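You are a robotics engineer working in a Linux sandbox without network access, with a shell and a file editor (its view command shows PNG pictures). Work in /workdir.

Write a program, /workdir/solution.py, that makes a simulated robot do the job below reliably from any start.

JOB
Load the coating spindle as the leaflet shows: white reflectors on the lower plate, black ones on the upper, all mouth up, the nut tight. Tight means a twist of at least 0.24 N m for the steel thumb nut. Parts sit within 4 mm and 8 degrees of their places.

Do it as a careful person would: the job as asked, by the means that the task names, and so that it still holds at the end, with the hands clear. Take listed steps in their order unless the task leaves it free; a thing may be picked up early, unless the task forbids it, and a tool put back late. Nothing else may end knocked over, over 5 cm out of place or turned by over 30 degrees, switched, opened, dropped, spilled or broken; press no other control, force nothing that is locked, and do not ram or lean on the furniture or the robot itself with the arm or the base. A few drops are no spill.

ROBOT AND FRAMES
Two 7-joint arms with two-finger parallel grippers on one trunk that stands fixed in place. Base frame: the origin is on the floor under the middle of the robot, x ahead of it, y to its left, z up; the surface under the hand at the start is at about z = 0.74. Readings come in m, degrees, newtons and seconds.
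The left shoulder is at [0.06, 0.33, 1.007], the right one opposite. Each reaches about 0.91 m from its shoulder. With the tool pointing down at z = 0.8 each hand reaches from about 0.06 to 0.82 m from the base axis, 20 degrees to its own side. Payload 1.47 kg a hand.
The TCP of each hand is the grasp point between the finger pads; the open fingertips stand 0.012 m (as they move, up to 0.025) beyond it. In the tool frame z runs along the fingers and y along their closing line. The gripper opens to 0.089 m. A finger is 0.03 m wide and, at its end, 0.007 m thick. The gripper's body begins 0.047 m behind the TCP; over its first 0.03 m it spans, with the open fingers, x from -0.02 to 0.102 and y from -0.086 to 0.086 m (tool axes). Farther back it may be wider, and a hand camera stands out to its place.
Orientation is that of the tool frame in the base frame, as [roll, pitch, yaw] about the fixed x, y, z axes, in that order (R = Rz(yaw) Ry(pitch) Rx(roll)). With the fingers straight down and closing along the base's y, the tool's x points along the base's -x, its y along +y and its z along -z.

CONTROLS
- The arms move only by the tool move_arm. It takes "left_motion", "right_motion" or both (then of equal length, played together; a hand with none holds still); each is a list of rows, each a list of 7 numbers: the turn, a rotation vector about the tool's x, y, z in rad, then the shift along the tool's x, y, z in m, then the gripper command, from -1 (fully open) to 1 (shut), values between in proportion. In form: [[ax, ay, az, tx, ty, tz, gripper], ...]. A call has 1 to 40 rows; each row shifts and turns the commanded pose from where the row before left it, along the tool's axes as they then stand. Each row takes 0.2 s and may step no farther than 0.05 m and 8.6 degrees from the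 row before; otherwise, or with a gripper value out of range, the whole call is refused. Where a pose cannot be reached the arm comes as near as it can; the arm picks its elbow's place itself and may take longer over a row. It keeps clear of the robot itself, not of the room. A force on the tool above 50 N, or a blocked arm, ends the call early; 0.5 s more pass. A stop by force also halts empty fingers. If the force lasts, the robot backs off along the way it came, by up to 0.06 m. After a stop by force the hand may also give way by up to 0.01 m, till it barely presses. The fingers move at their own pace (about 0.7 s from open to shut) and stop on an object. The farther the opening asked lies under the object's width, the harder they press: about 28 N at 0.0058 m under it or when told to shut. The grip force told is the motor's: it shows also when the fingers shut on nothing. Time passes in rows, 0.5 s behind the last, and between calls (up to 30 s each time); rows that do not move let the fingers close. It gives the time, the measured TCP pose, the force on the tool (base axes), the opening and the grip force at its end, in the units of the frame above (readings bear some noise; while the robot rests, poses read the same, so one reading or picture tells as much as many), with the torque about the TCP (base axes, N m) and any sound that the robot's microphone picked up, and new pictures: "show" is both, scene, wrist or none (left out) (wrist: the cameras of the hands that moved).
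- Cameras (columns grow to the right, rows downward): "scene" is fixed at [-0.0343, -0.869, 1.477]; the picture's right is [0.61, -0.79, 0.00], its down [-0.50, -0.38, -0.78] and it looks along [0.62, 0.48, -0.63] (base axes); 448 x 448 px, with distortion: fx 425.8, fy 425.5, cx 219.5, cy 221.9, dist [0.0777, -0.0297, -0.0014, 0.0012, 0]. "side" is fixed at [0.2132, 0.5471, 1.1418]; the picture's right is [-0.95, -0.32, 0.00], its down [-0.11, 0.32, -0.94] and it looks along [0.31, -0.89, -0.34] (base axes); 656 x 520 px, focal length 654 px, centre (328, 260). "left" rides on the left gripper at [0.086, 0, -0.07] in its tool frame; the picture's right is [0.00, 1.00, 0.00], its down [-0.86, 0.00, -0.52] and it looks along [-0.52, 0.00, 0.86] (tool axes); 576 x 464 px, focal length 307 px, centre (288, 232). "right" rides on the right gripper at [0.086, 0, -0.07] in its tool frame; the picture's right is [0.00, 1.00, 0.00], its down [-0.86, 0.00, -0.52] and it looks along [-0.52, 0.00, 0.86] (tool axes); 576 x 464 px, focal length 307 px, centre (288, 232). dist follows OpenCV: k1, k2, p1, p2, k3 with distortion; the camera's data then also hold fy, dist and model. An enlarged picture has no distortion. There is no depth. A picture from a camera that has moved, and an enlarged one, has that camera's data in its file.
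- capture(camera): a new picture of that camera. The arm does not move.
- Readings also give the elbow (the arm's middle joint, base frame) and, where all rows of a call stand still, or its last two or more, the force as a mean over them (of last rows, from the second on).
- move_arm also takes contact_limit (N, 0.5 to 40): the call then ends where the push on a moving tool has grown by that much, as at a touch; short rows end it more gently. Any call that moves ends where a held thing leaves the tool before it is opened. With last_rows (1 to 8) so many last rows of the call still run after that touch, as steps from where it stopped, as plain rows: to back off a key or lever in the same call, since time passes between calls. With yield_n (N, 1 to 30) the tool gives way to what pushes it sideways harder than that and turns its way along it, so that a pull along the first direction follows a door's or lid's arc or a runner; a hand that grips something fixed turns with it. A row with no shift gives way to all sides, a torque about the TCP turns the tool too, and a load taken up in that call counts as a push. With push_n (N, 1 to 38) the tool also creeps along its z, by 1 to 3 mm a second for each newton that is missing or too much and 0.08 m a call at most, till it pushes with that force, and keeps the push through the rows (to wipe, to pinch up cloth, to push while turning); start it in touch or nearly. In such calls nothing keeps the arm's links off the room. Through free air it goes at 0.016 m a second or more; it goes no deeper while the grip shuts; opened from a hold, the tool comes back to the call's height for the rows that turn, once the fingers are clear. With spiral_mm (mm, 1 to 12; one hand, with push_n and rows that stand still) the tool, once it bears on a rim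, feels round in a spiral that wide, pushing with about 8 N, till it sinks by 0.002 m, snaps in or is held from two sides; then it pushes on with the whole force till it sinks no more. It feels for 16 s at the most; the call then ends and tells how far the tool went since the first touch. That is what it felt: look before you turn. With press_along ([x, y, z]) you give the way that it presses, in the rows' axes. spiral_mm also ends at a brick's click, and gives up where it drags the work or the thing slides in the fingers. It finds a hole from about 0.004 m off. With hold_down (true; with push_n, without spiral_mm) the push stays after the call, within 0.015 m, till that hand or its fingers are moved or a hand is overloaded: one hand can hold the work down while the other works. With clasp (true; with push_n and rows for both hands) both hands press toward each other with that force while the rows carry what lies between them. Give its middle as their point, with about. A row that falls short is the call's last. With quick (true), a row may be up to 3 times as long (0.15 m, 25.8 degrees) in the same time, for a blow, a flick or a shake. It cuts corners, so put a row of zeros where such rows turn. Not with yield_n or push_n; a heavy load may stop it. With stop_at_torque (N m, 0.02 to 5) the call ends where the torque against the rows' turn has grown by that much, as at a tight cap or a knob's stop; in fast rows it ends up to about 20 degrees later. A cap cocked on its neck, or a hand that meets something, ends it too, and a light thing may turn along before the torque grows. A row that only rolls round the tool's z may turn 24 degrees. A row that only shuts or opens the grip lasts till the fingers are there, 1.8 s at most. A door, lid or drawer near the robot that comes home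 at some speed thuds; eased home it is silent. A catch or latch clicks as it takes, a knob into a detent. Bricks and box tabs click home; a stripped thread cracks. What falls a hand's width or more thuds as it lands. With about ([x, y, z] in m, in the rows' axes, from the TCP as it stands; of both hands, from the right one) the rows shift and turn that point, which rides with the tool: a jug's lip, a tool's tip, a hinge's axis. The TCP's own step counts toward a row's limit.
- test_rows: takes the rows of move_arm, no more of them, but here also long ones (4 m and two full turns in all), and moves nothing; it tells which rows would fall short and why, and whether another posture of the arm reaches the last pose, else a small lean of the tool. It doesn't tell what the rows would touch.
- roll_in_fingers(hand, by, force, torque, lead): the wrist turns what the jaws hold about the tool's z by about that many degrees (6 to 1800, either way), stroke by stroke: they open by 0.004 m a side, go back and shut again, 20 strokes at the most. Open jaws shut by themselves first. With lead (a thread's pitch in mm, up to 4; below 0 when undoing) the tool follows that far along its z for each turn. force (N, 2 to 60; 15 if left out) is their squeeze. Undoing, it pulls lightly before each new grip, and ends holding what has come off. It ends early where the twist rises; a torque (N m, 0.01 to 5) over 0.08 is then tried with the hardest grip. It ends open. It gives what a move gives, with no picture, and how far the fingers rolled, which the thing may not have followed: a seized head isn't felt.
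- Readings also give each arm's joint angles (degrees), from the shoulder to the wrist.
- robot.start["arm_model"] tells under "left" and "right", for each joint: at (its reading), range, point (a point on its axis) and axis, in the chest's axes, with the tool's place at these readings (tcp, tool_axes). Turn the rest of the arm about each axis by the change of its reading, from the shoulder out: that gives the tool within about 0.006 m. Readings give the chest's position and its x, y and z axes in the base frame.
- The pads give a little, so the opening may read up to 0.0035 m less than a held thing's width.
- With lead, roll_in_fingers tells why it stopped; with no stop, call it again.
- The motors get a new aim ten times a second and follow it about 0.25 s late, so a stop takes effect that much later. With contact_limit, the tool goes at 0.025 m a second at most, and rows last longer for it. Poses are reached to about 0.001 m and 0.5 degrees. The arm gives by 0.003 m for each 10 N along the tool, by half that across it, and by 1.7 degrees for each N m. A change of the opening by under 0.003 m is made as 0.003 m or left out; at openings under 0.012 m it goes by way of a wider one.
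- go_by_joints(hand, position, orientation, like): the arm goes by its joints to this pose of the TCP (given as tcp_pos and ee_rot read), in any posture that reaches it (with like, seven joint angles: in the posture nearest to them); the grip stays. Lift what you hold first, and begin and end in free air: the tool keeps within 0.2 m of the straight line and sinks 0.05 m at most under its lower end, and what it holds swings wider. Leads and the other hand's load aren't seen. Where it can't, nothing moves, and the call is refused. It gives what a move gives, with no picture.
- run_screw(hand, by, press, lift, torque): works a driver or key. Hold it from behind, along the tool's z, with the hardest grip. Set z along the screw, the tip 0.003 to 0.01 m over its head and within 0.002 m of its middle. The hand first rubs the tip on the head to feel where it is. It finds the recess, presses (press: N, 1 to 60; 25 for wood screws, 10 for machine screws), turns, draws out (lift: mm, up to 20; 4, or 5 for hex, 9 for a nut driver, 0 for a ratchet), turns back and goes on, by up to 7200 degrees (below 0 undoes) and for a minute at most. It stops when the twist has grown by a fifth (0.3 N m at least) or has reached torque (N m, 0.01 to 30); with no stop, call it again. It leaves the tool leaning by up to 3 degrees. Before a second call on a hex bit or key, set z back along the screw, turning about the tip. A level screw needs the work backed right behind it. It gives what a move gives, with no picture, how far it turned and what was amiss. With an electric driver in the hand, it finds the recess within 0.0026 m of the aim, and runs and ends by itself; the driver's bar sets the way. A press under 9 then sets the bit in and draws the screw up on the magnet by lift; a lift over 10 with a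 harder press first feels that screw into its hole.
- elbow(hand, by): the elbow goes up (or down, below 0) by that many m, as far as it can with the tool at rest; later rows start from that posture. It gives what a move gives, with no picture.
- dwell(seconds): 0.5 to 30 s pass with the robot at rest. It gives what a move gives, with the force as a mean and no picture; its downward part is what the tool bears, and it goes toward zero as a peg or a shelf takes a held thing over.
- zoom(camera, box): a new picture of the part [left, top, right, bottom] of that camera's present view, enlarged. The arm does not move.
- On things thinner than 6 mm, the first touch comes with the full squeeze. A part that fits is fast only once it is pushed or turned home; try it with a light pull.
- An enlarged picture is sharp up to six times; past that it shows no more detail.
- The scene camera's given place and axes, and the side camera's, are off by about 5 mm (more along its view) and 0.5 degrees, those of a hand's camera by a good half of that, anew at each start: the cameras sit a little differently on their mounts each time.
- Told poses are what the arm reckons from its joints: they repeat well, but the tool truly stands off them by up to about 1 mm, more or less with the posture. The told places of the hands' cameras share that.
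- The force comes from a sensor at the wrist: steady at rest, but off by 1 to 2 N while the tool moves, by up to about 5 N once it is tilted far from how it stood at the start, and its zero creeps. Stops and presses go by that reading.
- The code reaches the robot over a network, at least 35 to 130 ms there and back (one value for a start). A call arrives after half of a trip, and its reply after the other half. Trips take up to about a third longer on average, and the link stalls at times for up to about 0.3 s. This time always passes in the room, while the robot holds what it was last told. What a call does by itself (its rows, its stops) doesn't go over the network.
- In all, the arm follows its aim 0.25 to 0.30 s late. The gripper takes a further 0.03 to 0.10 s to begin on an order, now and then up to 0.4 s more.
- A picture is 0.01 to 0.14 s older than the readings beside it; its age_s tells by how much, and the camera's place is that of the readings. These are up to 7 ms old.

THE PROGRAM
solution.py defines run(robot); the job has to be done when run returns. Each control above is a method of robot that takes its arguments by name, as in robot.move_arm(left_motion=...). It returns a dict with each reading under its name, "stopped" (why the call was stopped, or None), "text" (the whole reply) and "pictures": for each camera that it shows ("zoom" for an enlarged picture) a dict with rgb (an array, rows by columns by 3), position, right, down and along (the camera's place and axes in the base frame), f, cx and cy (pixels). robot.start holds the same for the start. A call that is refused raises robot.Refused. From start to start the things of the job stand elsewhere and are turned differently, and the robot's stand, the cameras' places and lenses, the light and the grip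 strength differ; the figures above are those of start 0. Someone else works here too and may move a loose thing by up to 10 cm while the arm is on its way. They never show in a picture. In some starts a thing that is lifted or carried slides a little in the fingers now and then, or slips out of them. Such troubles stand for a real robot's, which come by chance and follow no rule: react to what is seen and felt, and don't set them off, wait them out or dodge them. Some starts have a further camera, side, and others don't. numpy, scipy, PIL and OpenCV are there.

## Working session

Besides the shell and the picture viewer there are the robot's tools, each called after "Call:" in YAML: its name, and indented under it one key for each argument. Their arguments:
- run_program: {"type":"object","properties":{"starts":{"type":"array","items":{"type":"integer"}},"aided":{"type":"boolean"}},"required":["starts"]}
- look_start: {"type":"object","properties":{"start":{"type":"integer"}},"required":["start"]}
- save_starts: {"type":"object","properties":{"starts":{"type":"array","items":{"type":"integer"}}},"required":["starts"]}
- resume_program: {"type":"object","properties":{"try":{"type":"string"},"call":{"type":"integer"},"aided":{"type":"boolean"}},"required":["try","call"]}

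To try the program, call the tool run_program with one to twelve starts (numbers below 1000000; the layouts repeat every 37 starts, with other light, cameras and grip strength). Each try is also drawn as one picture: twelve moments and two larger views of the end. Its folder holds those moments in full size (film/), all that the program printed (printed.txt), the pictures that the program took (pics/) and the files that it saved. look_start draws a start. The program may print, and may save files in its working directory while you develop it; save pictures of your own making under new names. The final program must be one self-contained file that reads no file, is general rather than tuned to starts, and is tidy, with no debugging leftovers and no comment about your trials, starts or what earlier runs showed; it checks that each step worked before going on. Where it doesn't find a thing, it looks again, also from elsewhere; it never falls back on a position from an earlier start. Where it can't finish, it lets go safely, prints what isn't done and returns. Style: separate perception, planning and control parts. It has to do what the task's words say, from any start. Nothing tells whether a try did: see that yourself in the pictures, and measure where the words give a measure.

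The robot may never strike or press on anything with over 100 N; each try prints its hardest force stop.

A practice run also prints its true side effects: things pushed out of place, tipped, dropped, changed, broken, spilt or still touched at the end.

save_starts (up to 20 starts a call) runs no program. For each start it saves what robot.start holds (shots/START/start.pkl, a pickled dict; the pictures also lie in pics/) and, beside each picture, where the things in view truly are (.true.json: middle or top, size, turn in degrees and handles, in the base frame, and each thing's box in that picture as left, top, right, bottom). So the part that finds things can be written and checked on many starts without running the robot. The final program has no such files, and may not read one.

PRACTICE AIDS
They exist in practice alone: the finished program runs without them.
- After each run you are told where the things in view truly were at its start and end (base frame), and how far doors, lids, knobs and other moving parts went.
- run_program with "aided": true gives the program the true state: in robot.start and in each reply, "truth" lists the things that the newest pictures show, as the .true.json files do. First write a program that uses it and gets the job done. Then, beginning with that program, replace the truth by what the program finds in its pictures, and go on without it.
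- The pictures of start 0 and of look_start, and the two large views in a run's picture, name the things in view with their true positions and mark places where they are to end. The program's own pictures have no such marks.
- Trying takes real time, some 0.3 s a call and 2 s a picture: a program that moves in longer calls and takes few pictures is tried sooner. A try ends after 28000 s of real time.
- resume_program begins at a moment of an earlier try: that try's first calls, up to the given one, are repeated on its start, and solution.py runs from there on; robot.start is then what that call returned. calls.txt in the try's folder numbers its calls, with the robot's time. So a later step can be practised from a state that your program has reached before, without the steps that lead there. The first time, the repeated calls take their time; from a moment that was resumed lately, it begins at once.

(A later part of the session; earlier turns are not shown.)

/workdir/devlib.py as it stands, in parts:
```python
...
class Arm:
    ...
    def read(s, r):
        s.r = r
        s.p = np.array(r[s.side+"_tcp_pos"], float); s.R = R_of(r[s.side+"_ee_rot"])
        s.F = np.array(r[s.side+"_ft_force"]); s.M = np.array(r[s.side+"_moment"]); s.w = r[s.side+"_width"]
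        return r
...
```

Call:
run_program:
  starts: [325,326,327,328,329,330,331,332,333,334,335,336]

```text
start 325: the program ran to its end; ended at 767 s after 438 calls; force stops 0; side effects: none; picture: runs/042_start325/film.png
truly, at the start (base frame, m): tier plate middle [0.708, -0.154, 0.753], turned -103.0 degrees; brass spacer middle [0.528, -0.149, 0.751], turned -117.0 degrees; white raw reflector middle [0.552, -0.082, 0.756], turned -98.0 degrees; white raw reflector middle [0.361, -0.12, 0.756], turned -149.0 degrees; white raw reflector middle [0.477, -0.284, 0.756], turned -70.0 degrees; white raw reflector middle [0.364, -0.253, 0.756], turned 125.0 degrees; tier plate middle [0.725, -0.504, 0.753], turned -92.0 degrees; brass spacer middle [0.561, -0.412, 0.751], turned 76.0 degrees; black raw reflector middle [0.539, -0.502, 0.756], turned -36.0 degrees; black raw reflector middle [0.548, -0.632, 0.756], turned -31.0 degrees; black raw reflector middle [0.748, -0.681, 0.756], turned 150.0 degrees; black raw reflector middle [0.358, -0.472, 0.756], turned 109.0 degrees; shield disc middle [0.469, 0.046, 0.747], turned -134.0 degrees; lot ring middle [0.555, -0.294, 0.745], turned -41.0 degrees; steel thumb nut middle [0.778, 0.025, 0.747], turned -132.0 degrees; coating spindle middle [0.66, -0.34, 0.815], turned -90.0 degrees
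truly, at the end (base frame, m): tier plate middle [0.661, -0.34, 0.818], turned -91.0 degrees; brass spacer middle [0.661, -0.34, 0.843], turned -136.0 degrees; white raw reflector middle [0.699, -0.38, 0.785], turned -139.0 degrees; white raw reflector middle [0.621, -0.3, 0.785], turned 159.0 degrees; white raw reflector middle [0.701, -0.301, 0.785], turned -61.0 degrees; white raw reflector middle [0.621, -0.379, 0.785], turned 124.0 degrees; tier plate middle [0.66, -0.34, 0.769], turned -1.0 degrees; brass spacer middle [0.661, -0.34, 0.794], turned 89.0 degrees; black raw reflector middle [0.701, -0.301, 0.834], turned -8.0 degrees; black raw reflector middle [0.7, -0.38, 0.834], turned -6.0 degrees; black raw reflector middle [0.62, -0.378, 0.834], turned 169.0 degrees; black raw reflector middle [0.622, -0.3, 0.834], turned 136.0 degrees; shield disc middle [0.661, -0.34, 0.861], turned -179.0 degrees; lot ring middle [0.661, -0.34, 0.873], turned -17.0 degrees; steel thumb nut middle [0.66, -0.34, 0.885], turned -148.0 degrees; coating spindle middle [0.66, -0.34, 0.815], turned -90.0 degrees
Setback: the black reflector can't be made out in the fingers.
Setback: something is in the way of putting the black reflector down.
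Setback: something is in the way of putting the black reflector down.
Setback: the black reflector has left the fingers.
The nut withstands a twist of 0.45 N m.
The spindle is loaded and the nut is tight.

start 326: the program ran to its end; ended at 694 s after 381 calls; force stops 0; side effects: none; picture: runs/042_start326/film.png
truly, at the start (base frame, m): tier plate middle [0.734, -0.205, 0.753], turned -106.0 degrees; brass spacer middle [0.548, -0.472, 0.751], turned -132.0 degrees; white raw reflector middle [0.487, -0.303, 0.756], turned -8.0 degrees; white raw reflector middle [0.459, -0.179, 0.756], turned -86.0 degrees; white raw reflector middle [0.587, -0.247, 0.756], turned 171.0 degrees; white raw reflector middle [0.551, -0.16, 0.756], turned -161.0 degrees; tier plate middle [0.705, -0.611, 0.753], turned -119.0 degrees; brass spacer middle [0.494, -0.383, 0.751], turned -5.0 degrees; black raw reflector middle [0.524, -0.615, 0.756], turned 157.0 degrees; black raw reflector middle [0.341, -0.444, 0.756], turned 131.0 degrees; black raw reflector middle [0.411, -0.637, 0.756], turned 62.0 degrees; black raw reflector middle [0.433, -0.453, 0.756], turned -5.0 degrees; shield disc middle [0.376, -0.049, 0.747], turned -44.0 degrees; lot ring middle [0.714, -0.016, 0.745], turned -27.0 degrees; steel thumb nut middle [0.743, 0.049, 0.747], turned -63.0 degrees; coating spindle middle [0.66, -0.39, 0.815], turned -90.0 degrees
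truly, at the end (base frame, m): tier plate middle [0.66, -0.39, 0.769], turned -91.0 degrees; brass spacer middle [0.66, -0.39, 0.794], turned -112.0 degrees; white raw reflector middle [0.699, -0.43, 0.785], turned -31.0 degrees; white raw reflector middle [0.62, -0.428, 0.785], turned -90.0 degrees; white raw reflector middle [0.7, -0.351, 0.785], turned 177.0 degrees; white raw reflector middle [0.622, -0.349, 0.785], turned 164.0 degrees; tier plate middle [0.66, -0.39, 0.818], turned -91.0 degrees; brass spacer middle [0.66, -0.39, 0.843], turned -83.0 degrees; black raw reflector middle [0.699, -0.43, 0.834], turned -180.0 degrees; black raw reflector middle [0.62, -0.429, 0.834], turned 146.0 degrees; black raw reflector middle [0.621, -0.35, 0.834], turned 102.0 degrees; black raw reflector middle [0.7, -0.351, 0.834], turned 15.0 degrees; shield disc middle [0.66, -0.389, 0.861], turned -86.0 degrees; lot ring middle [0.661, -0.39, 0.873], turned -56.0 degrees; steel thumb nut middle [0.66, -0.39, 0.885], turned -174.0 degrees; coating spindle middle [0.66, -0.39, 0.815], turned -90.0 degrees
Setback: the tier plate has left the fingers.
Setback: the brass spacer has left the fingers.
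The nut withstands a twist of 0.36 N m.
The spindle is loaded and the nut is tight.

start 327: the program ran to its end; ended at 738 s after 404 calls; force stops 0; side effects: none; picture: runs/042_start327/film.png
truly, at the start (base frame, m): tier plate middle [0.662, -0.25, 0.753], turned -96.0 degrees; brass spacer middle [0.367, -0.5, 0.751], turned 24.0 degrees; white raw reflector middle [0.627, -0.015, 0.756], turned 149.0 degrees; white raw reflector middle [0.366, -0.385, 0.756], turned 97.0 degrees; white raw reflector middle [0.589, -0.109, 0.756], turned -94.0 degrees; white raw reflector middle [0.367, -0.188, 0.756], turned 166.0 degrees; tier plate middle [0.687, -0.61, 0.753], turned -85.0 degrees; brass spacer middle [0.74, -0.363, 0.751], turned 45.0 degrees; black raw reflector middle [0.474, -0.509, 0.756], turned 99.0 degrees; black raw reflector middle [0.43, -0.655, 0.756], turned 175.0 degrees; black raw reflector middle [0.527, -0.616, 0.756], turned 97.0 degrees; black raw reflector middle [0.535, -0.717, 0.756], turned 11.0 degrees; shield disc middle [0.42, -0.025, 0.747], turned 22.0 degrees; lot ring middle [0.469, -0.244, 0.745], turned -80.0 degrees; steel thumb nut middle [0.878, -0.17, 0.747], turned 112.0 degrees; coating spindle middle [0.61, -0.44, 0.815], turned -90.0 degrees
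truly, at the end (base frame, m): tier plate middle [0.61, -0.44, 0.818], turned -90.0 degrees; brass spacer middle [0.61, -0.44, 0.843], turned 43.0 degrees; white raw reflector middle [0.571, -0.479, 0.785], turned 134.0 degrees; white raw reflector middle [0.65, -0.401, 0.785], turned 121.0 degrees; white raw reflector middle [0.65, -0.48, 0.785], turned -135.0 degrees; white raw reflector middle [0.572, -0.4, 0.785], turned 125.0 degrees; tier plate middle [0.61, -0.44, 0.769], turned 0.0 degrees; brass spacer middle [0.61, -0.44, 0.794], turned 34.0 degrees; black raw reflector middle [0.65, -0.401, 0.834], turned 121.0 degrees; black raw reflector middle [0.571, -0.401, 0.834], turned -151.0 degrees; black raw reflector middle [0.649, -0.48, 0.834], turned 113.0 degrees; black raw reflector middle [0.57, -0.479, 0.834], turned 45.0 degrees; shield disc middle [0.611, -0.44, 0.861], turned -28.0 degrees; lot ring middle [0.609, -0.44, 0.873], turned -92.0 degrees; steel thumb nut middle [0.61, -0.44, 0.885], turned 99.0 degrees; coating spindle middle [0.61, -0.44, 0.815], turned -90.0 degrees
Setback: the fingers missed the lot ring.
The nut withstands a twist of 0.40 N m.
The spindle is loaded and the nut is tight.

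start 328: the program ran to its end; ended at 828 s after 395 calls; force stops 0; side effects: none; picture: runs/042_start328/film.png
truly, at the start (base frame, m): tier plate middle [0.672, 0.059, 0.753], turned 105.0 degrees; brass spacer middle [0.729, -0.262, 0.751], turned 2.0 degrees; white raw reflector middle [0.358, -0.315, 0.756], turned 48.0 degrees; white raw reflector middle [0.574, -0.091, 0.756], turned -24.0 degrees; white raw reflector middle [0.687, -0.176, 0.756], turned -111.0 degrees; white raw reflector middle [0.457, -0.211, 0.756], turned 153.0 degrees; tier plate middle [0.695, -0.52, 0.753], turned -83.0 degrees; brass spacer middle [0.481, -0.363, 0.751], turned -158.0 degrees; black raw reflector middle [0.442, -0.524, 0.756], turned 37.0 degrees; black raw reflector middle [0.527, -0.445, 0.756], turned -92.0 degrees; black raw reflector middle [0.652, -0.659, 0.756], turned 47.0 degrees; black raw reflector middle [0.532, -0.551, 0.756], turned 126.0 degrees; shield disc middle [0.407, -0.024, 0.747], turned -117.0 degrees; lot ring middle [0.567, -0.174, 0.745], turned -2.0 degrees; steel thumb nut middle [0.541, 0.021, 0.747], turned 3.0 degrees; coating spindle middle [0.61, -0.34, 0.815], turned -90.0 degrees
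truly, at the end (base frame, m): tier plate middle [0.61, -0.34, 0.818], turned 90.0 degrees; brass spacer middle [0.611, -0.34, 0.794], turned -3.0 degrees; white raw reflector middle [0.57, -0.378, 0.785], turned 53.0 degrees; white raw reflector middle [0.571, -0.3, 0.785], turned -67.0 degrees; white raw reflector middle [0.65, -0.301, 0.785], turned -114.0 degrees; white raw reflector middle [0.649, -0.38, 0.785], turned 58.0 degrees; tier plate middle [0.61, -0.34, 0.769], turned -91.0 degrees; brass spacer middle [0.61, -0.34, 0.843], turned 158.0 degrees; black raw reflector middle [0.571, -0.3, 0.834], turned 67.0 degrees; black raw reflector middle [0.65, -0.301, 0.834], turned -100.0 degrees; black raw reflector middle [0.571, -0.378, 0.834], turned 70.0 degrees; black raw reflector middle [0.65, -0.379, 0.834], turned 146.0 degrees; shield disc middle [0.611, -0.34, 0.861], turned -158.0 degrees; lot ring middle [0.611, -0.34, 0.873], turned -18.0 degrees; steel thumb nut middle [0.61, -0.34, 0.885], turned -70.0 degrees; coating spindle middle [0.61, -0.34, 0.815], turned -90.0 degrees
Setback: the tier plate has left the fingers.
Setback: the thumb nut has left the fingers.
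The nut withstands a twist of 0.35 N m.
The spindle is loaded and the nut is tight.

start 329: the program ran to its end; ended at 683 s after 340 calls; force stops 0; side effects: none; picture: runs/042_start329/film.png
truly, at the start (base frame, m): tier plate middle [0.702, -0.221, 0.753], turned 92.0 degrees; brass spacer middle [0.722, -0.446, 0.751], turned 132.0 degrees; white raw reflector middle [0.364, -0.297, 0.756], turned -41.0 degrees; white raw reflector middle [0.557, -0.037, 0.756], turned 4.0 degrees; white raw reflector middle [0.573, -0.297, 0.756], turned -42.0 degrees; white raw reflector middle [0.468, -0.421, 0.756], turned 118.0 degrees; tier plate middle [0.695, -0.62, 0.753], turned -83.0 degrees; brass spacer middle [0.69, -0.331, 0.751], turned -95.0 degrees; black raw reflector middle [0.477, -0.605, 0.756], turned -45.0 degrees; black raw reflector middle [0.368, -0.592, 0.756], turned 149.0 degrees; black raw reflector middle [0.563, -0.611, 0.756], turned 81.0 degrees; black raw reflector middle [0.592, -0.766, 0.756], turned 150.0 degrees; shield disc middle [0.532, -0.179, 0.747], turned -69.0 degrees; lot ring middle [0.384, -0.165, 0.745], turned 101.0 degrees; steel thumb nut middle [0.622, -0.062, 0.747], turned -119.0 degrees; coating spindle middle [0.61, -0.44, 0.815], turned -90.0 degrees
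truly, at the end (base frame, m): tier plate middle [0.61, -0.44, 0.818], turned 90.0 degrees; brass spacer middle [0.611, -0.44, 0.843], turned 132.0 degrees; white raw reflector middle [0.57, -0.4, 0.785], turned -61.0 degrees; white raw reflector middle [0.571, -0.479, 0.785], turned -11.0 degrees; white raw reflector middle [0.65, -0.478, 0.785], turned -120.0 degrees; white raw reflector middle [0.648, -0.399, 0.785], turned 149.0 degrees; tier plate middle [0.61, -0.439, 0.769], turned 1.0 degrees; brass spacer middle [0.61, -0.44, 0.794], turned -61.0 degrees; black raw reflector middle [0.65, -0.479, 0.834], turned -27.0 degrees; black raw reflector middle [0.571, -0.4, 0.834], turned -180.0 degrees; black raw reflector middle [0.65, -0.4, 0.834], turned 103.0 degrees; black raw reflector middle [0.571, -0.479, 0.834], turned -172.0 degrees; shield disc middle [0.611, -0.44, 0.861], turned -100.0 degrees; lot ring middle [0.611, -0.44, 0.873], turned 66.0 degrees; steel thumb nut middle [0.61, -0.44, 0.885], turned -170.0 degrees; coating spindle middle [0.61, -0.44, 0.815], turned -90.0 degrees
The nut withstands a twist of 0.32 N m.
The spindle is loaded and the nut is tight.

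start 330: the program ran to its end; ended at 665 s after 363 calls; force stops 0; side effects: none; picture: runs/042_start330/film.png
truly, at the start (base frame, m): tier plate middle [0.716, -0.213, 0.753], turned -93.0 degrees; brass spacer middle [0.332, -0.32, 0.751], turned -81.0 degrees; white raw reflector middle [0.436, -0.362, 0.756], turned -75.0 degrees; white raw reflector middle [0.484, -0.466, 0.756], turned 134.0 degrees; white raw reflector middle [0.776, -0.391, 0.756], turned 72.0 degrees; white raw reflector middle [0.68, -0.07, 0.756], turned -92.0 degrees; tier plate middle [0.655, -0.704, 0.753], turned 73.0 degrees; brass spacer middle [0.535, -0.217, 0.751], turned 63.0 degrees; black raw reflector middle [0.573, -0.296, 0.756], turned 6.0 degrees; black raw reflector middle [0.682, -0.567, 0.756], turned -1.0 degrees; black raw reflector middle [0.568, -0.563, 0.756], turned 103.0 degrees; black raw reflector middle [0.509, -0.737, 0.756], turned 72.0 degrees; shield disc middle [0.444, -0.046, 0.747], turned -94.0 degrees; lot ring middle [0.781, -0.018, 0.745], turned -80.0 degrees; steel thumb nut middle [0.592, 0.03, 0.747], turned 178.0 degrees; coating spindle middle [0.66, -0.44, 0.815], turned -90.0 degrees
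truly, at the end (base frame, m): tier plate middle [0.66, -0.44, 0.769], turned -90.0 degrees; brass spacer middle [0.661, -0.44, 0.843], turned 134.0 degrees; white raw reflector middle [0.699, -0.479, 0.785], turned -86.0 degrees; white raw reflector middle [0.699, -0.401, 0.785], turned 170.0 degrees; white raw reflector middle [0.621, -0.401, 0.785], turned 71.0 degrees; white raw reflector middle [0.62, -0.479, 0.785], turned -102.0 degrees; tier plate middle [0.66, -0.44, 0.818], turned 89.0 degrees; brass spacer middle [0.66, -0.44, 0.794], turned 48.0 degrees; black raw reflector middle [0.7, -0.48, 0.834], turned -14.0 degrees; black raw reflector middle [0.701, -0.401, 0.834], turned 44.0 degrees; black raw reflector middle [0.622, -0.4, 0.834], turned 102.0 degrees; black raw reflector middle [0.621, -0.479, 0.834], turned 106.0 degrees; shield disc middle [0.661, -0.44, 0.861], turned -139.0 degrees; lot ring middle [0.66, -0.44, 0.873], turned -115.0 degrees; steel thumb nut middle [0.66, -0.44, 0.885], turned 115.0 degrees; coating spindle middle [0.66, -0.44, 0.815], turned -90.0 degrees
The nut withstands a twist of 0.34 N m.
The spindle is loaded and the nut is tight.

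start 331: the program ran to its end; ended at 681 s after 386 calls; force stops 0; side effects: none; picture: runs/042_start331/film.png
truly, at the start (base frame, m): tier plate middle [0.705, -0.155, 0.753], turned -97.0 degrees; brass spacer middle [0.551, -0.521, 0.751], turned 42.0 degrees; white raw reflector middle [0.523, -0.171, 0.756], turned -85.0 degrees; white raw reflector middle [0.528, -0.272, 0.756], turned -168.0 degrees; white raw reflector middle [0.488, -0.374, 0.756], turned -130.0 degrees; white raw reflector middle [0.619, 0.133, 0.756], turned 104.0 degrees; tier plate middle [0.745, -0.52, 0.753], turned -83.0 degrees; brass spacer middle [0.777, -0.311, 0.751], turned 120.0 degrees; black raw reflector middle [0.386, -0.303, 0.756], turned -142.0 degrees; black raw reflector middle [0.438, -0.505, 0.756], turned -42.0 degrees; black raw reflector middle [0.612, -0.451, 0.756], turned 70.0 degrees; black raw reflector middle [0.556, -0.631, 0.756], turned -126.0 degrees; shield disc middle [0.428, -0.033, 0.747], turned -68.0 degrees; lot ring middle [0.738, 0.026, 0.745], turned 107.0 degrees; steel thumb nut middle [0.878, -0.052, 0.747], turned -109.0 degrees; coating spindle middle [0.66, -0.34, 0.815], turned -90.0 degrees
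truly, at the end (base frame, m): tier plate middle [0.66, -0.34, 0.769], turned -91.0 degrees; brass spacer middle [0.661, -0.34, 0.794], turned 67.0 degrees; white raw reflector middle [0.622, -0.299, 0.785], turned -119.0 degrees; white raw reflector middle [0.7, -0.301, 0.785], turned -97.0 degrees; white raw reflector middle [0.698, -0.38, 0.785], turned -140.0 degrees; white raw reflector middle [0.62, -0.379, 0.785], turned 59.0 degrees; tier plate middle [0.66, -0.34, 0.818], turned -90.0 degrees; brass spacer middle [0.661, -0.34, 0.843], turned 105.0 degrees; black raw reflector middle [0.621, -0.3, 0.834], turned -142.0 degrees; black raw reflector middle [0.7, -0.379, 0.834], turned -22.0 degrees; black raw reflector middle [0.7, -0.3, 0.834], turned 166.0 degrees; black raw reflector middle [0.621, -0.379, 0.834], turned -102.0 degrees; shield disc middle [0.66, -0.339, 0.861], turned -108.0 degrees; lot ring middle [0.66, -0.34, 0.873], turned 76.0 degrees; steel thumb nut middle [0.66, -0.34, 0.885], turned -149.0 degrees; coating spindle middle [0.66, -0.34, 0.815], turned -90.0 degrees
Setback: the fingers missed the tier plate.
The nut withstands a twist of 0.40 N m.
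The spindle is loaded and the nut is tight.

start 332: the program ran to its end; ended at 657 s after 348 calls; force stops 0; side effects: none; picture: runs/042_start332/film.png
truly, at the start (base frame, m): tier plate middle [0.723, -0.134, 0.753], turned -105.0 degrees; brass spacer middle [0.553, -0.459, 0.751], turned -71.0 degrees; white raw reflector middle [0.532, -0.247, 0.756], turned 3.0 degrees; white raw reflector middle [0.431, -0.248, 0.756], turned 4.0 degrees; white raw reflector middle [0.384, -0.064, 0.756], turned 101.0 degrees; white raw reflector middle [0.541, -0.148, 0.756], turned 45.0 degrees; tier plate middle [0.744, -0.562, 0.753], turned -84.0 degrees; brass spacer middle [0.49, -0.35, 0.751], turned -87.0 degrees; black raw reflector middle [0.573, -0.551, 0.756], turned 160.0 degrees; black raw reflector middle [0.519, -0.678, 0.756], turned 117.0 degrees; black raw reflector middle [0.462, -0.541, 0.756], turned 148.0 degrees; black raw reflector middle [0.679, -0.695, 0.756], turned 144.0 degrees; shield disc middle [0.48, 0.123, 0.747], turned 11.0 degrees; lot ring middle [0.605, 0.077, 0.745], turned -168.0 degrees; steel thumb nut middle [0.572, -0.045, 0.747], turned -29.0 degrees; coating spindle middle [0.66, -0.34, 0.815], turned -90.0 degrees
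truly, at the end (base frame, m): tier plate middle [0.66, -0.34, 0.769], turned -90.0 degrees; brass spacer middle [0.661, -0.34, 0.794], turned -51.0 degrees; white raw reflector middle [0.7, -0.3, 0.785], turned 9.0 degrees; white raw reflector middle [0.621, -0.3, 0.785], turned -21.0 degrees; white raw reflector middle [0.621, -0.379, 0.785], turned 76.0 degrees; white raw reflector middle [0.7, -0.38, 0.785], turned 10.0 degrees; tier plate middle [0.66, -0.34, 0.818], turned -90.0 degrees; brass spacer middle [0.661, -0.34, 0.843], turned -51.0 degrees; black raw reflector middle [0.7, -0.301, 0.834], turned -168.0 degrees; black raw reflector middle [0.621, -0.3, 0.834], turned 157.0 degrees; black raw reflector middle [0.7, -0.379, 0.834], turned 172.0 degrees; black raw reflector middle [0.621, -0.379, 0.834], turned 169.0 degrees; shield disc middle [0.661, -0.34, 0.861], turned -34.0 degrees; lot ring middle [0.661, -0.339, 0.873], turned 158.0 degrees; steel thumb nut middle [0.66, -0.34, 0.885], turned -95.0 degrees; coating spindle middle [0.66, -0.34, 0.815], turned -90.0 degrees
The nut withstands a twist of 0.35 N m.
The spindle is loaded and the nut is tight.

start 333: the program ran to its end; ended at 724 s after 367 calls; force stops 0; side effects: none; picture: runs/042_start333/film.png
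truly, at the start (base frame, m): tier plate middle [0.728, -0.228, 0.753], turned -96.0 degrees; brass spacer middle [0.53, -0.454, 0.751], turned -132.0 degrees; white raw reflector middle [0.406, -0.455, 0.756], turned -72.0 degrees; white raw reflector middle [0.685, -0.071, 0.756], turned -52.0 degrees; white raw reflector middle [0.802, -0.47, 0.756], turned -178.0 degrees; white raw reflector middle [0.493, -0.115, 0.756], turned 1.0 degrees; tier plate middle [0.742, -0.607, 0.753], turned -82.0 degrees; brass spacer middle [0.516, -0.388, 0.751], turned 15.0 degrees; black raw reflector middle [0.643, -0.751, 0.756], turned -48.0 degrees; black raw reflector middle [0.46, -0.634, 0.756], turned 171.0 degrees; black raw reflector middle [0.532, -0.291, 0.756], turned -148.0 degrees; black raw reflector middle [0.59, -0.551, 0.756], turned 105.0 degrees; shield disc middle [0.61, 0.069, 0.747], turned -148.0 degrees; lot ring middle [0.384, -0.145, 0.745], turned 75.0 degrees; steel thumb nut middle [0.577, -0.116, 0.747], turned 24.0 degrees; coating spindle middle [0.66, -0.39, 0.815], turned -90.0 degrees
truly, at the end (base frame, m): tier plate middle [0.66, -0.39, 0.769], turned 180.0 degrees; brass spacer middle [0.661, -0.39, 0.794], turned 161.0 degrees; white raw reflector middle [0.7, -0.35, 0.785], turned -36.0 degrees; white raw reflector middle [0.621, -0.35, 0.785], turned -87.0 degrees; white raw reflector middle [0.7, -0.43, 0.785], turned -82.0 degrees; white raw reflector middle [0.621, -0.429, 0.785], turned -9.0 degrees; tier plate middle [0.66, -0.39, 0.818], turned -91.0 degrees; brass spacer middle [0.66, -0.39, 0.843], turned 60.0 degrees; black raw reflector middle [0.62, -0.429, 0.834], turned -20.0 degrees; black raw reflector middle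 [0.622, -0.35, 0.834], turned -155.0 degrees; black raw reflector middle [0.701, -0.352, 0.834], turned -153.0 degrees; black raw reflector middle [0.699, -0.431, 0.834], turned 121.0 degrees; shield disc middle [0.661, -0.39, 0.861], turned 169.0 degrees; lot ring middle [0.66, -0.389, 0.873], turned 40.0 degrees; steel thumb nut middle [0.66, -0.39, 0.885], turned -42.0 degrees; coating spindle middle [0.66, -0.39, 0.815], turned -90.0 degrees
Setback: the brass spacer has left the fingers.
The nut withstands a twist of 0.37 N m.
The spindle is loaded and the nut is tight.

start 334: the program ran to its end; ended at 737 s after 407 calls; force stops 0; side effects: none; picture: runs/042_start334/film.png
truly, at the start (base frame, m): tier plate middle [0.735, -0.172, 0.753], turned -97.0 degrees; brass spacer middle [0.561, -0.156, 0.751], turned 90.0 degrees; white raw reflector middle [0.446, -0.293, 0.756], turned 8.0 degrees; white raw reflector middle [0.522, -0.045, 0.756], turned -171.0 degrees; white raw reflector middle [0.526, -0.303, 0.756], turned -158.0 degrees; white raw reflector middle [0.885, -0.059, 0.756], turned 152.0 degrees; tier plate middle [0.707, -0.523, 0.753], turned -98.0 degrees; brass spacer middle [0.585, -0.594, 0.751], turned -34.0 degrees; black raw reflector middle [0.469, -0.413, 0.756], turned 99.0 degrees; black raw reflector middle [0.429, -0.528, 0.756], turned -175.0 degrees; black raw reflector middle [0.783, -0.335, 0.756], turned -163.0 degrees; black raw reflector middle [0.646, -0.715, 0.756], turned 35.0 degrees; shield disc middle [0.519, 0.07, 0.747], turned 135.0 degrees; lot ring middle [0.581, -0.228, 0.745], turned 36.0 degrees; steel thumb nut middle [0.754, -0.041, 0.747], turned 170.0 degrees; coating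 spindle middle [0.66, -0.34, 0.815], turned -90.0 degrees
truly, at the end (base frame, m): tier plate middle [0.66, -0.34, 0.769], turned 179.0 degrees; brass spacer middle [0.661, -0.34, 0.794], turned 74.0 degrees; white raw reflector middle [0.699, -0.38, 0.785], turned -13.0 degrees; white raw reflector middle [0.622, -0.299, 0.785], turned 145.0 degrees; white raw reflector middle [0.7, -0.301, 0.785], turned -148.0 degrees; white raw reflector middle [0.62, -0.379, 0.785], turned 137.0 degrees; tier plate middle [0.66, -0.34, 0.818], turned -90.0 degrees; brass spacer middle [0.661, -0.34, 0.843], turned -15.0 degrees; black raw reflector middle [0.7, -0.38, 0.834], turned 103.0 degrees; black raw reflector middle [0.622, -0.3, 0.834], turned -139.0 degrees; black raw reflector middle [0.7, -0.301, 0.834], turned 170.0 degrees; black raw reflector middle [0.621, -0.379, 0.834], turned 66.0 degrees; shield disc middle [0.661, -0.34, 0.861], turned 95.0 degrees; lot ring middle [0.661, -0.339, 0.873], turned 46.0 degrees; steel thumb nut middle [0.66, -0.34, 0.885], turned 104.0 degrees; coating spindle middle [0.66, -0.34, 0.815], turned -90.0 degrees
Setback: the tier plate has left the fingers.
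The nut withstands a twist of 0.39 N m.
The spindle is loaded and the nut is tight.

start 335: the program ran to its end; ended at 673 s after 381 calls; force stops 0; side effects: none; picture: runs/042_start335/film.png
truly, at the start (base frame, m): tier plate middle [0.674, -0.155, 0.753], turned -92.0 degrees; brass spacer middle [0.545, -0.192, 0.751], turned -179.0 degrees; white raw reflector middle [0.441, -0.154, 0.756], turned 73.0 degrees; white raw reflector middle [0.516, 0.063, 0.756], turned -1.0 degrees; white raw reflector middle [0.524, -0.125, 0.756], turned -175.0 degrees; white raw reflector middle [0.59, 0.034, 0.756], turned 175.0 degrees; tier plate middle [0.679, -0.503, 0.753], turned -85.0 degrees; brass spacer middle [0.458, -0.335, 0.751], turned -33.0 degrees; black raw reflector middle [0.541, -0.477, 0.756], turned 86.0 degrees; black raw reflector middle [0.492, -0.582, 0.756], turned -111.0 degrees; black raw reflector middle [0.38, -0.368, 0.756], turned -24.0 degrees; black raw reflector middle [0.626, -0.659, 0.756], turned -71.0 degrees; shield disc middle [0.391, -0.052, 0.747], turned -96.0 degrees; lot ring middle [0.504, -0.017, 0.745], turned -35.0 degrees; steel thumb nut middle [0.742, 0.021, 0.747], turned 4.0 degrees; coating spindle middle [0.61, -0.34, 0.815], turned -90.0 degrees
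truly, at the end (base frame, m): tier plate middle [0.61, -0.339, 0.818], turned -92.0 degrees; brass spacer middle [0.61, -0.34, 0.794], turned 174.0 degrees; white raw reflector middle [0.649, -0.379, 0.785], turned 31.0 degrees; white raw reflector middle [0.571, -0.379, 0.785], turned -27.0 degrees; white raw reflector middle [0.65, -0.3, 0.785], turned 176.0 degrees; white raw reflector middle [0.571, -0.3, 0.785], turned 124.0 degrees; tier plate middle [0.61, -0.339, 0.769], turned 0.0 degrees; brass spacer middle [0.611, -0.339, 0.843], turned 14.0 degrees; black raw reflector middle [0.652, -0.301, 0.834], turned 86.0 degrees; black raw reflector middle [0.649, -0.38, 0.834], turned -86.0 degrees; black raw reflector middle [0.572, -0.299, 0.834], turned -13.0 degrees; black raw reflector middle [0.57, -0.378, 0.834], turned -47.0 degrees; shield disc middle [0.611, -0.339, 0.861], turned -136.0 degrees; lot ring middle [0.61, -0.34, 0.873], turned -71.0 degrees; steel thumb nut middle [0.61, -0.34, 0.885], turned -42.0 degrees; coating spindle middle [0.61, -0.34, 0.815], turned -90.0 degrees
Setback: the brass spacer isn't where it was.
The nut withstands a twist of 0.40 N m.
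The spindle is loaded and the nut is tight.

start 336: the program ran to its end; ended at 692 s after 381 calls; force stops 0; side effects: none; picture: runs/042_start336/film.png
truly, at the start (base frame, m): tier plate middle [0.682, -0.135, 0.753], turned 167.0 degrees; brass spacer middle [0.435, -0.5, 0.751], turned -137.0 degrees; white raw reflector middle [0.498, -0.148, 0.756], turned 131.0 degrees; white raw reflector middle [0.523, -0.337, 0.756], turned -85.0 degrees; white raw reflector middle [0.376, -0.141, 0.756], turned -50.0 degrees; white raw reflector middle [0.393, -0.327, 0.756], turned 36.0 degrees; tier plate middle [0.73, -0.54, 0.753], turned -95.0 degrees; brass spacer middle [0.763, -0.331, 0.751], turned 87.0 degrees; black raw reflector middle [0.43, -0.594, 0.756], turned -102.0 degrees; black raw reflector middle [0.534, -0.505, 0.756], turned -173.0 degrees; black raw reflector middle [0.46, -0.42, 0.756], turned -69.0 degrees; black raw reflector middle [0.549, -0.628, 0.756], turned 158.0 degrees; shield disc middle [0.552, 0.112, 0.747], turned 83.0 degrees; lot ring middle [0.643, 0.0, 0.745], turned 135.0 degrees; steel thumb nut middle [0.723, 0.103, 0.747], turned -162.0 degrees; coating spindle middle [0.66, -0.34, 0.815], turned -90.0 degrees
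truly, at the end (base frame, m): tier plate middle [0.66, -0.34, 0.818], turned 180.0 degrees; brass spacer middle [0.66, -0.34, 0.794], turned -101.0 degrees; white raw reflector middle [0.7, -0.38, 0.785], turned 91.0 degrees; white raw reflector middle [0.7, -0.301, 0.785], turned -69.0 degrees; white raw reflector middle [0.62, -0.38, 0.785], turned -65.0 degrees; white raw reflector middle [0.621, -0.301, 0.785], turned 22.0 degrees; tier plate middle [0.66, -0.34, 0.769], turned -90.0 degrees; brass spacer middle [0.66, -0.34, 0.843], turned 86.0 degrees; black raw reflector middle [0.621, -0.379, 0.834], turned -72.0 degrees; black raw reflector middle [0.7, -0.3, 0.834], turned -146.0 degrees; black raw reflector middle [0.7, -0.379, 0.834], turned -60.0 degrees; black raw reflector middle [0.621, -0.3, 0.834], turned -166.0 degrees; shield disc middle [0.66, -0.34, 0.861], turned 42.0 degrees; lot ring middle [0.66, -0.34, 0.873], turned 105.0 degrees; steel thumb nut middle [0.66, -0.34, 0.885], turned 108.0 degrees; coating spindle middle [0.66, -0.34, 0.815], turned -90.0 degrees
Setback: the brass spacer has left the fingers.
The nut withstands a twist of 0.33 N m.
The spindle is loaded and the nut is tight.
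```

```bash
cd /workdir && md5sum solution.py && wc -l solution.py && python -c "import ast;ast.parse(open('solution.py').read());print('ok')" && grep -nE "open\(|imwrite|pickle|truth|\.save\(" solution.py | head
```

```text
dfdf5f21b7aad27ef9b3a510d3933303  solution.py
2140 solution.py
ok
```

Call:
run_program:
  starts: [337]

```text
start 337: the program ran to its end; ended at 646 s after 362 calls; force stops 0; side effects: none; picture: runs/043_start337/film.png
truly, at the start (base frame, m): tier plate middle [0.688, -0.211, 0.753], turned -92.0 degrees; brass spacer middle [0.492, -0.427, 0.751], turned -139.0 degrees; white raw reflector middle [0.731, -0.394, 0.756], turned 14.0 degrees; white raw reflector middle [0.561, -0.153, 0.756], turned -71.0 degrees; white raw reflector middle [0.434, -0.27, 0.756], turned 57.0 degrees; white raw reflector middle [0.557, -0.267, 0.756], turned -111.0 degrees; tier plate middle [0.695, -0.57, 0.753], turned -83.0 degrees; brass spacer middle [0.492, -0.614, 0.751], turned 102.0 degrees; black raw reflector middle [0.541, -0.691, 0.756], turned -35.0 degrees; black raw reflector middle [0.543, -0.534, 0.756], turned -64.0 degrees; black raw reflector middle [0.416, -0.448, 0.756], turned -175.0 degrees; black raw reflector middle [0.375, -0.535, 0.756], turned -106.0 degrees; shield disc middle [0.688, -0.054, 0.747], turned 171.0 degrees; lot ring middle [0.467, -0.007, 0.745], turned 109.0 degrees; steel thumb nut middle [0.398, -0.053, 0.747], turned -33.0 degrees; coating spindle middle [0.61, -0.39, 0.815], turned -90.0 degrees
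truly, at the end (base frame, m): tier plate middle [0.61, -0.39, 0.818], turned -90.0 degrees; brass spacer middle [0.61, -0.39, 0.794], turned 146.0 degrees; white raw reflector middle [0.649, -0.43, 0.785], turned -30.0 degrees; white raw reflector middle [0.57, -0.43, 0.785], turned -76.0 degrees; white raw reflector middle [0.571, -0.351, 0.785], turned 32.0 degrees; white raw reflector middle [0.649, -0.351, 0.785], turned -100.0 degrees; tier plate middle [0.61, -0.39, 0.769], turned 0.0 degrees; brass spacer middle [0.61, -0.39, 0.843], turned 131.0 degrees; black raw reflector middle [0.571, -0.43, 0.834], turned -5.0 degrees; black raw reflector middle [0.65, -0.351, 0.834], turned -64.0 degrees; black raw reflector middle [0.649, -0.43, 0.834], turned -165.0 degrees; black raw reflector middle [0.571, -0.351, 0.834], turned -72.0 degrees; shield disc middle [0.61, -0.39, 0.861], turned 141.0 degrees; lot ring middle [0.611, -0.39, 0.873], turned 64.0 degrees; steel thumb nut middle [0.61, -0.39, 0.885], turned -99.0 degrees; coating spindle middle [0.61, -0.39, 0.815], turned -90.0 degrees
The nut withstands a twist of 0.37 N m.
The spindle is loaded and the nut is tight.
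```

View /workdir/runs/043_start337/film.png

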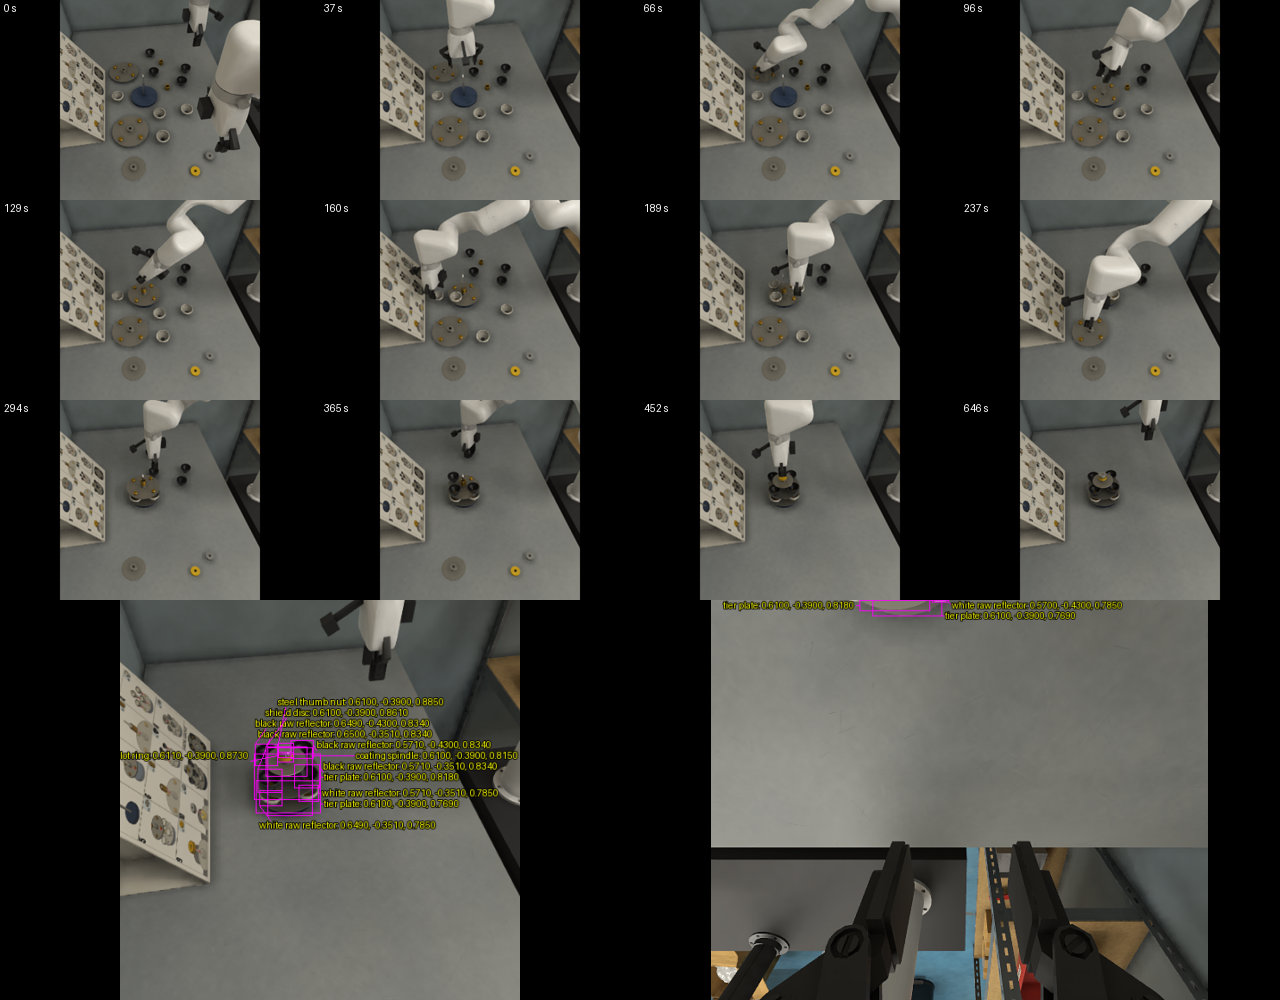

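```bash
cd /workdir && cat runs/043_start337/printed.txt; echo ----; for d in runs/04[0-2]_*; do echo "== $d"; cat $d/printed.txt; done
```

```text
The nut withstands a twist of 0.37 N m.
The spindle is loaded and the nut is tight.
----
== runs/040_start301
Setback: the white reflector isn't where it was.
The nut withstands a twist of 0.33 N m.
The spindle is loaded and the nut is tight.
== runs/040_start302
The nut withstands a twist of 0.38 N m.
The spindle is loaded and the nut is tight.
== runs/040_start303
Setback: the white reflector has left the fingers.
The nut withstands a twist of 0.42 N m.
The spindle is loaded and the nut is tight.
== runs/040_start304
The nut withstands a twist of 0.35 N m.
The spindle is loaded and the nut is tight.
== runs/040_start305
The nut withstands a twist of 0.37 N m.
The spindle is loaded and the nut is tight.
== runs/040_start306
The nut withstands a twist of 0.42 N m.
The spindle is loaded and the nut is tight.
== runs/040_start307
The nut withstands a twist of 0.35 N m.
The spindle is loaded and the nut is tight.
== runs/040_start308
Setback: the fingers missed the tier plate.
The nut withstands a twist of 0.45 N m.
The spindle is loaded and the nut is tight.
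== runs/040_start309
Setback: the fingers missed the white reflector.
The nut withstands a twist of 0.39 N m.
The spindle is loaded and the nut is tight.
== runs/040_start310
Setback: the tier plate has left the fingers.
Setback: the brass spacer has left the fingers.
Setback: the shield disc has left the fingers.
The nut withstands a twist of 0.40 N m.
The spindle is loaded and the nut is tight.
== runs/040_start311
Setback: the fingers missed the white reflector.
The nut withstands a twist of 0.41 N m.
The spindle is loaded and the nut is tight.
== runs/040_start312
The nut withstands a twist of 0.44 N m.
The spindle is loaded and the nut is tight.
== runs/041_start313
Setback: the fingers missed the brass spacer.
The nut withstands a twist of 0.37 N m.
The spindle is loaded and the nut is tight.
== runs/041_start314
Setback: the fingers missed the tier plate.
Setback: the lot ring has left the fingers.
The nut withstands a twist of 0.43 N m.
The spindle is loaded and the nut is tight.
== runs/041_start315
Setback: the fingers missed the brass spacer.
The nut withstands a twist of 0.44 N m.
The spindle is loaded and the nut is tight.
== runs/041_start316
The nut withstands a twist of 0.33 N m.
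The spindle is loaded and the nut is tight.
== runs/041_start317
Setback: the brass spacer has left the fingers.
The nut withstands a twist of 0.37 N m.
The spindle is loaded and the nut is tight.
== runs/041_start318
The nut withstands a twist of 0.34 N m.
The spindle is loaded and the nut is tight.
== runs/041_start319
The nut withstands a twist of 0.34 N m.
The spindle is loaded and the nut is tight.
== runs/041_start320
Setback: the fingers missed the white reflector.
The nut withstands a twist of 0.37 N m.
The spindle is loaded and the nut is tight.
== runs/041_start321
Setback: the fingers missed the tier plate.
The nut withstands a twist of 0.45 N m.
The spindle is loaded and the nut is tight.
== runs/041_start322
The nut withstands a twist of 0.33 N m.
The spindle is loaded and the nut is tight.
== runs/041_start323
The nut withstands a twist of 0.40 N m.
The spindle is loaded and the nut is tight.
== runs/041_start324
The nut withstands a twist of 0.39 N m.
The spindle is loaded and the nut is tight.
== runs/042_start325
Setback: the black reflector can't be made out in the fingers.
Setback: something is in the way of putting the black reflector down.
Setback: something is in the way of putting the black reflector down.
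Setback: the black reflector has left the fingers.
The nut withstands a twist of 0.45 N m.
The spindle is loaded and the nut is tight.
== runs/042_start326
Setback: the tier plate has left the fingers.
Setback: the brass spacer has left the fingers.
The nut withstands a twist of 0.36 N m.
The spindle is loaded and the nut is tight.
== runs/042_start327
Setback: the fingers missed the lot ring.
The nut withstands a twist of 0.40 N m.
The spindle is loaded and the nut is tight.
== runs/042_start328
Setback: the tier plate has left the fingers.
Setback: the thumb nut has left the fingers.
The nut withstands a twist of 0.35 N m.
The spindle is loaded and the nut is tight.
== runs/042_start329
The nut withstands a twist of 0.32 N m.
The spindle is loaded and the nut is tight.
== runs/042_start330
The nut withstands a twist of 0.34 N m.
The spindle is loaded and the nut is tight.
== runs/042_start331
Setback: the fingers missed the tier plate.
The nut withstands a twist of 0.40 N m.
The spindle is loaded and the nut is tight.
== runs/042_start332
The nut withstands a twist of 0.35 N m.
The spindle is loaded and the nut is tight.
== runs/042_start333
Setback: the brass spacer has left the fingers.
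The nut withstands a twist of 0.37 N m.
The spindle is loaded and the nut is tight.
== runs/042_start334
Setback: the tier plate has left the fingers.
The nut withstands a twist of 0.39 N m.
The spindle is loaded and the nut is tight.
== runs/042_start335
Setback: the brass spacer isn't where it was.
The nut withstands a twist of 0.40 N m.
The spindle is loaded and the nut is tight.
== runs/042_start336
Setback: the brass spacer has left the fingers.
The nut withstands a twist of 0.33 N m.
The spindle is loaded and the nut is tight.
```

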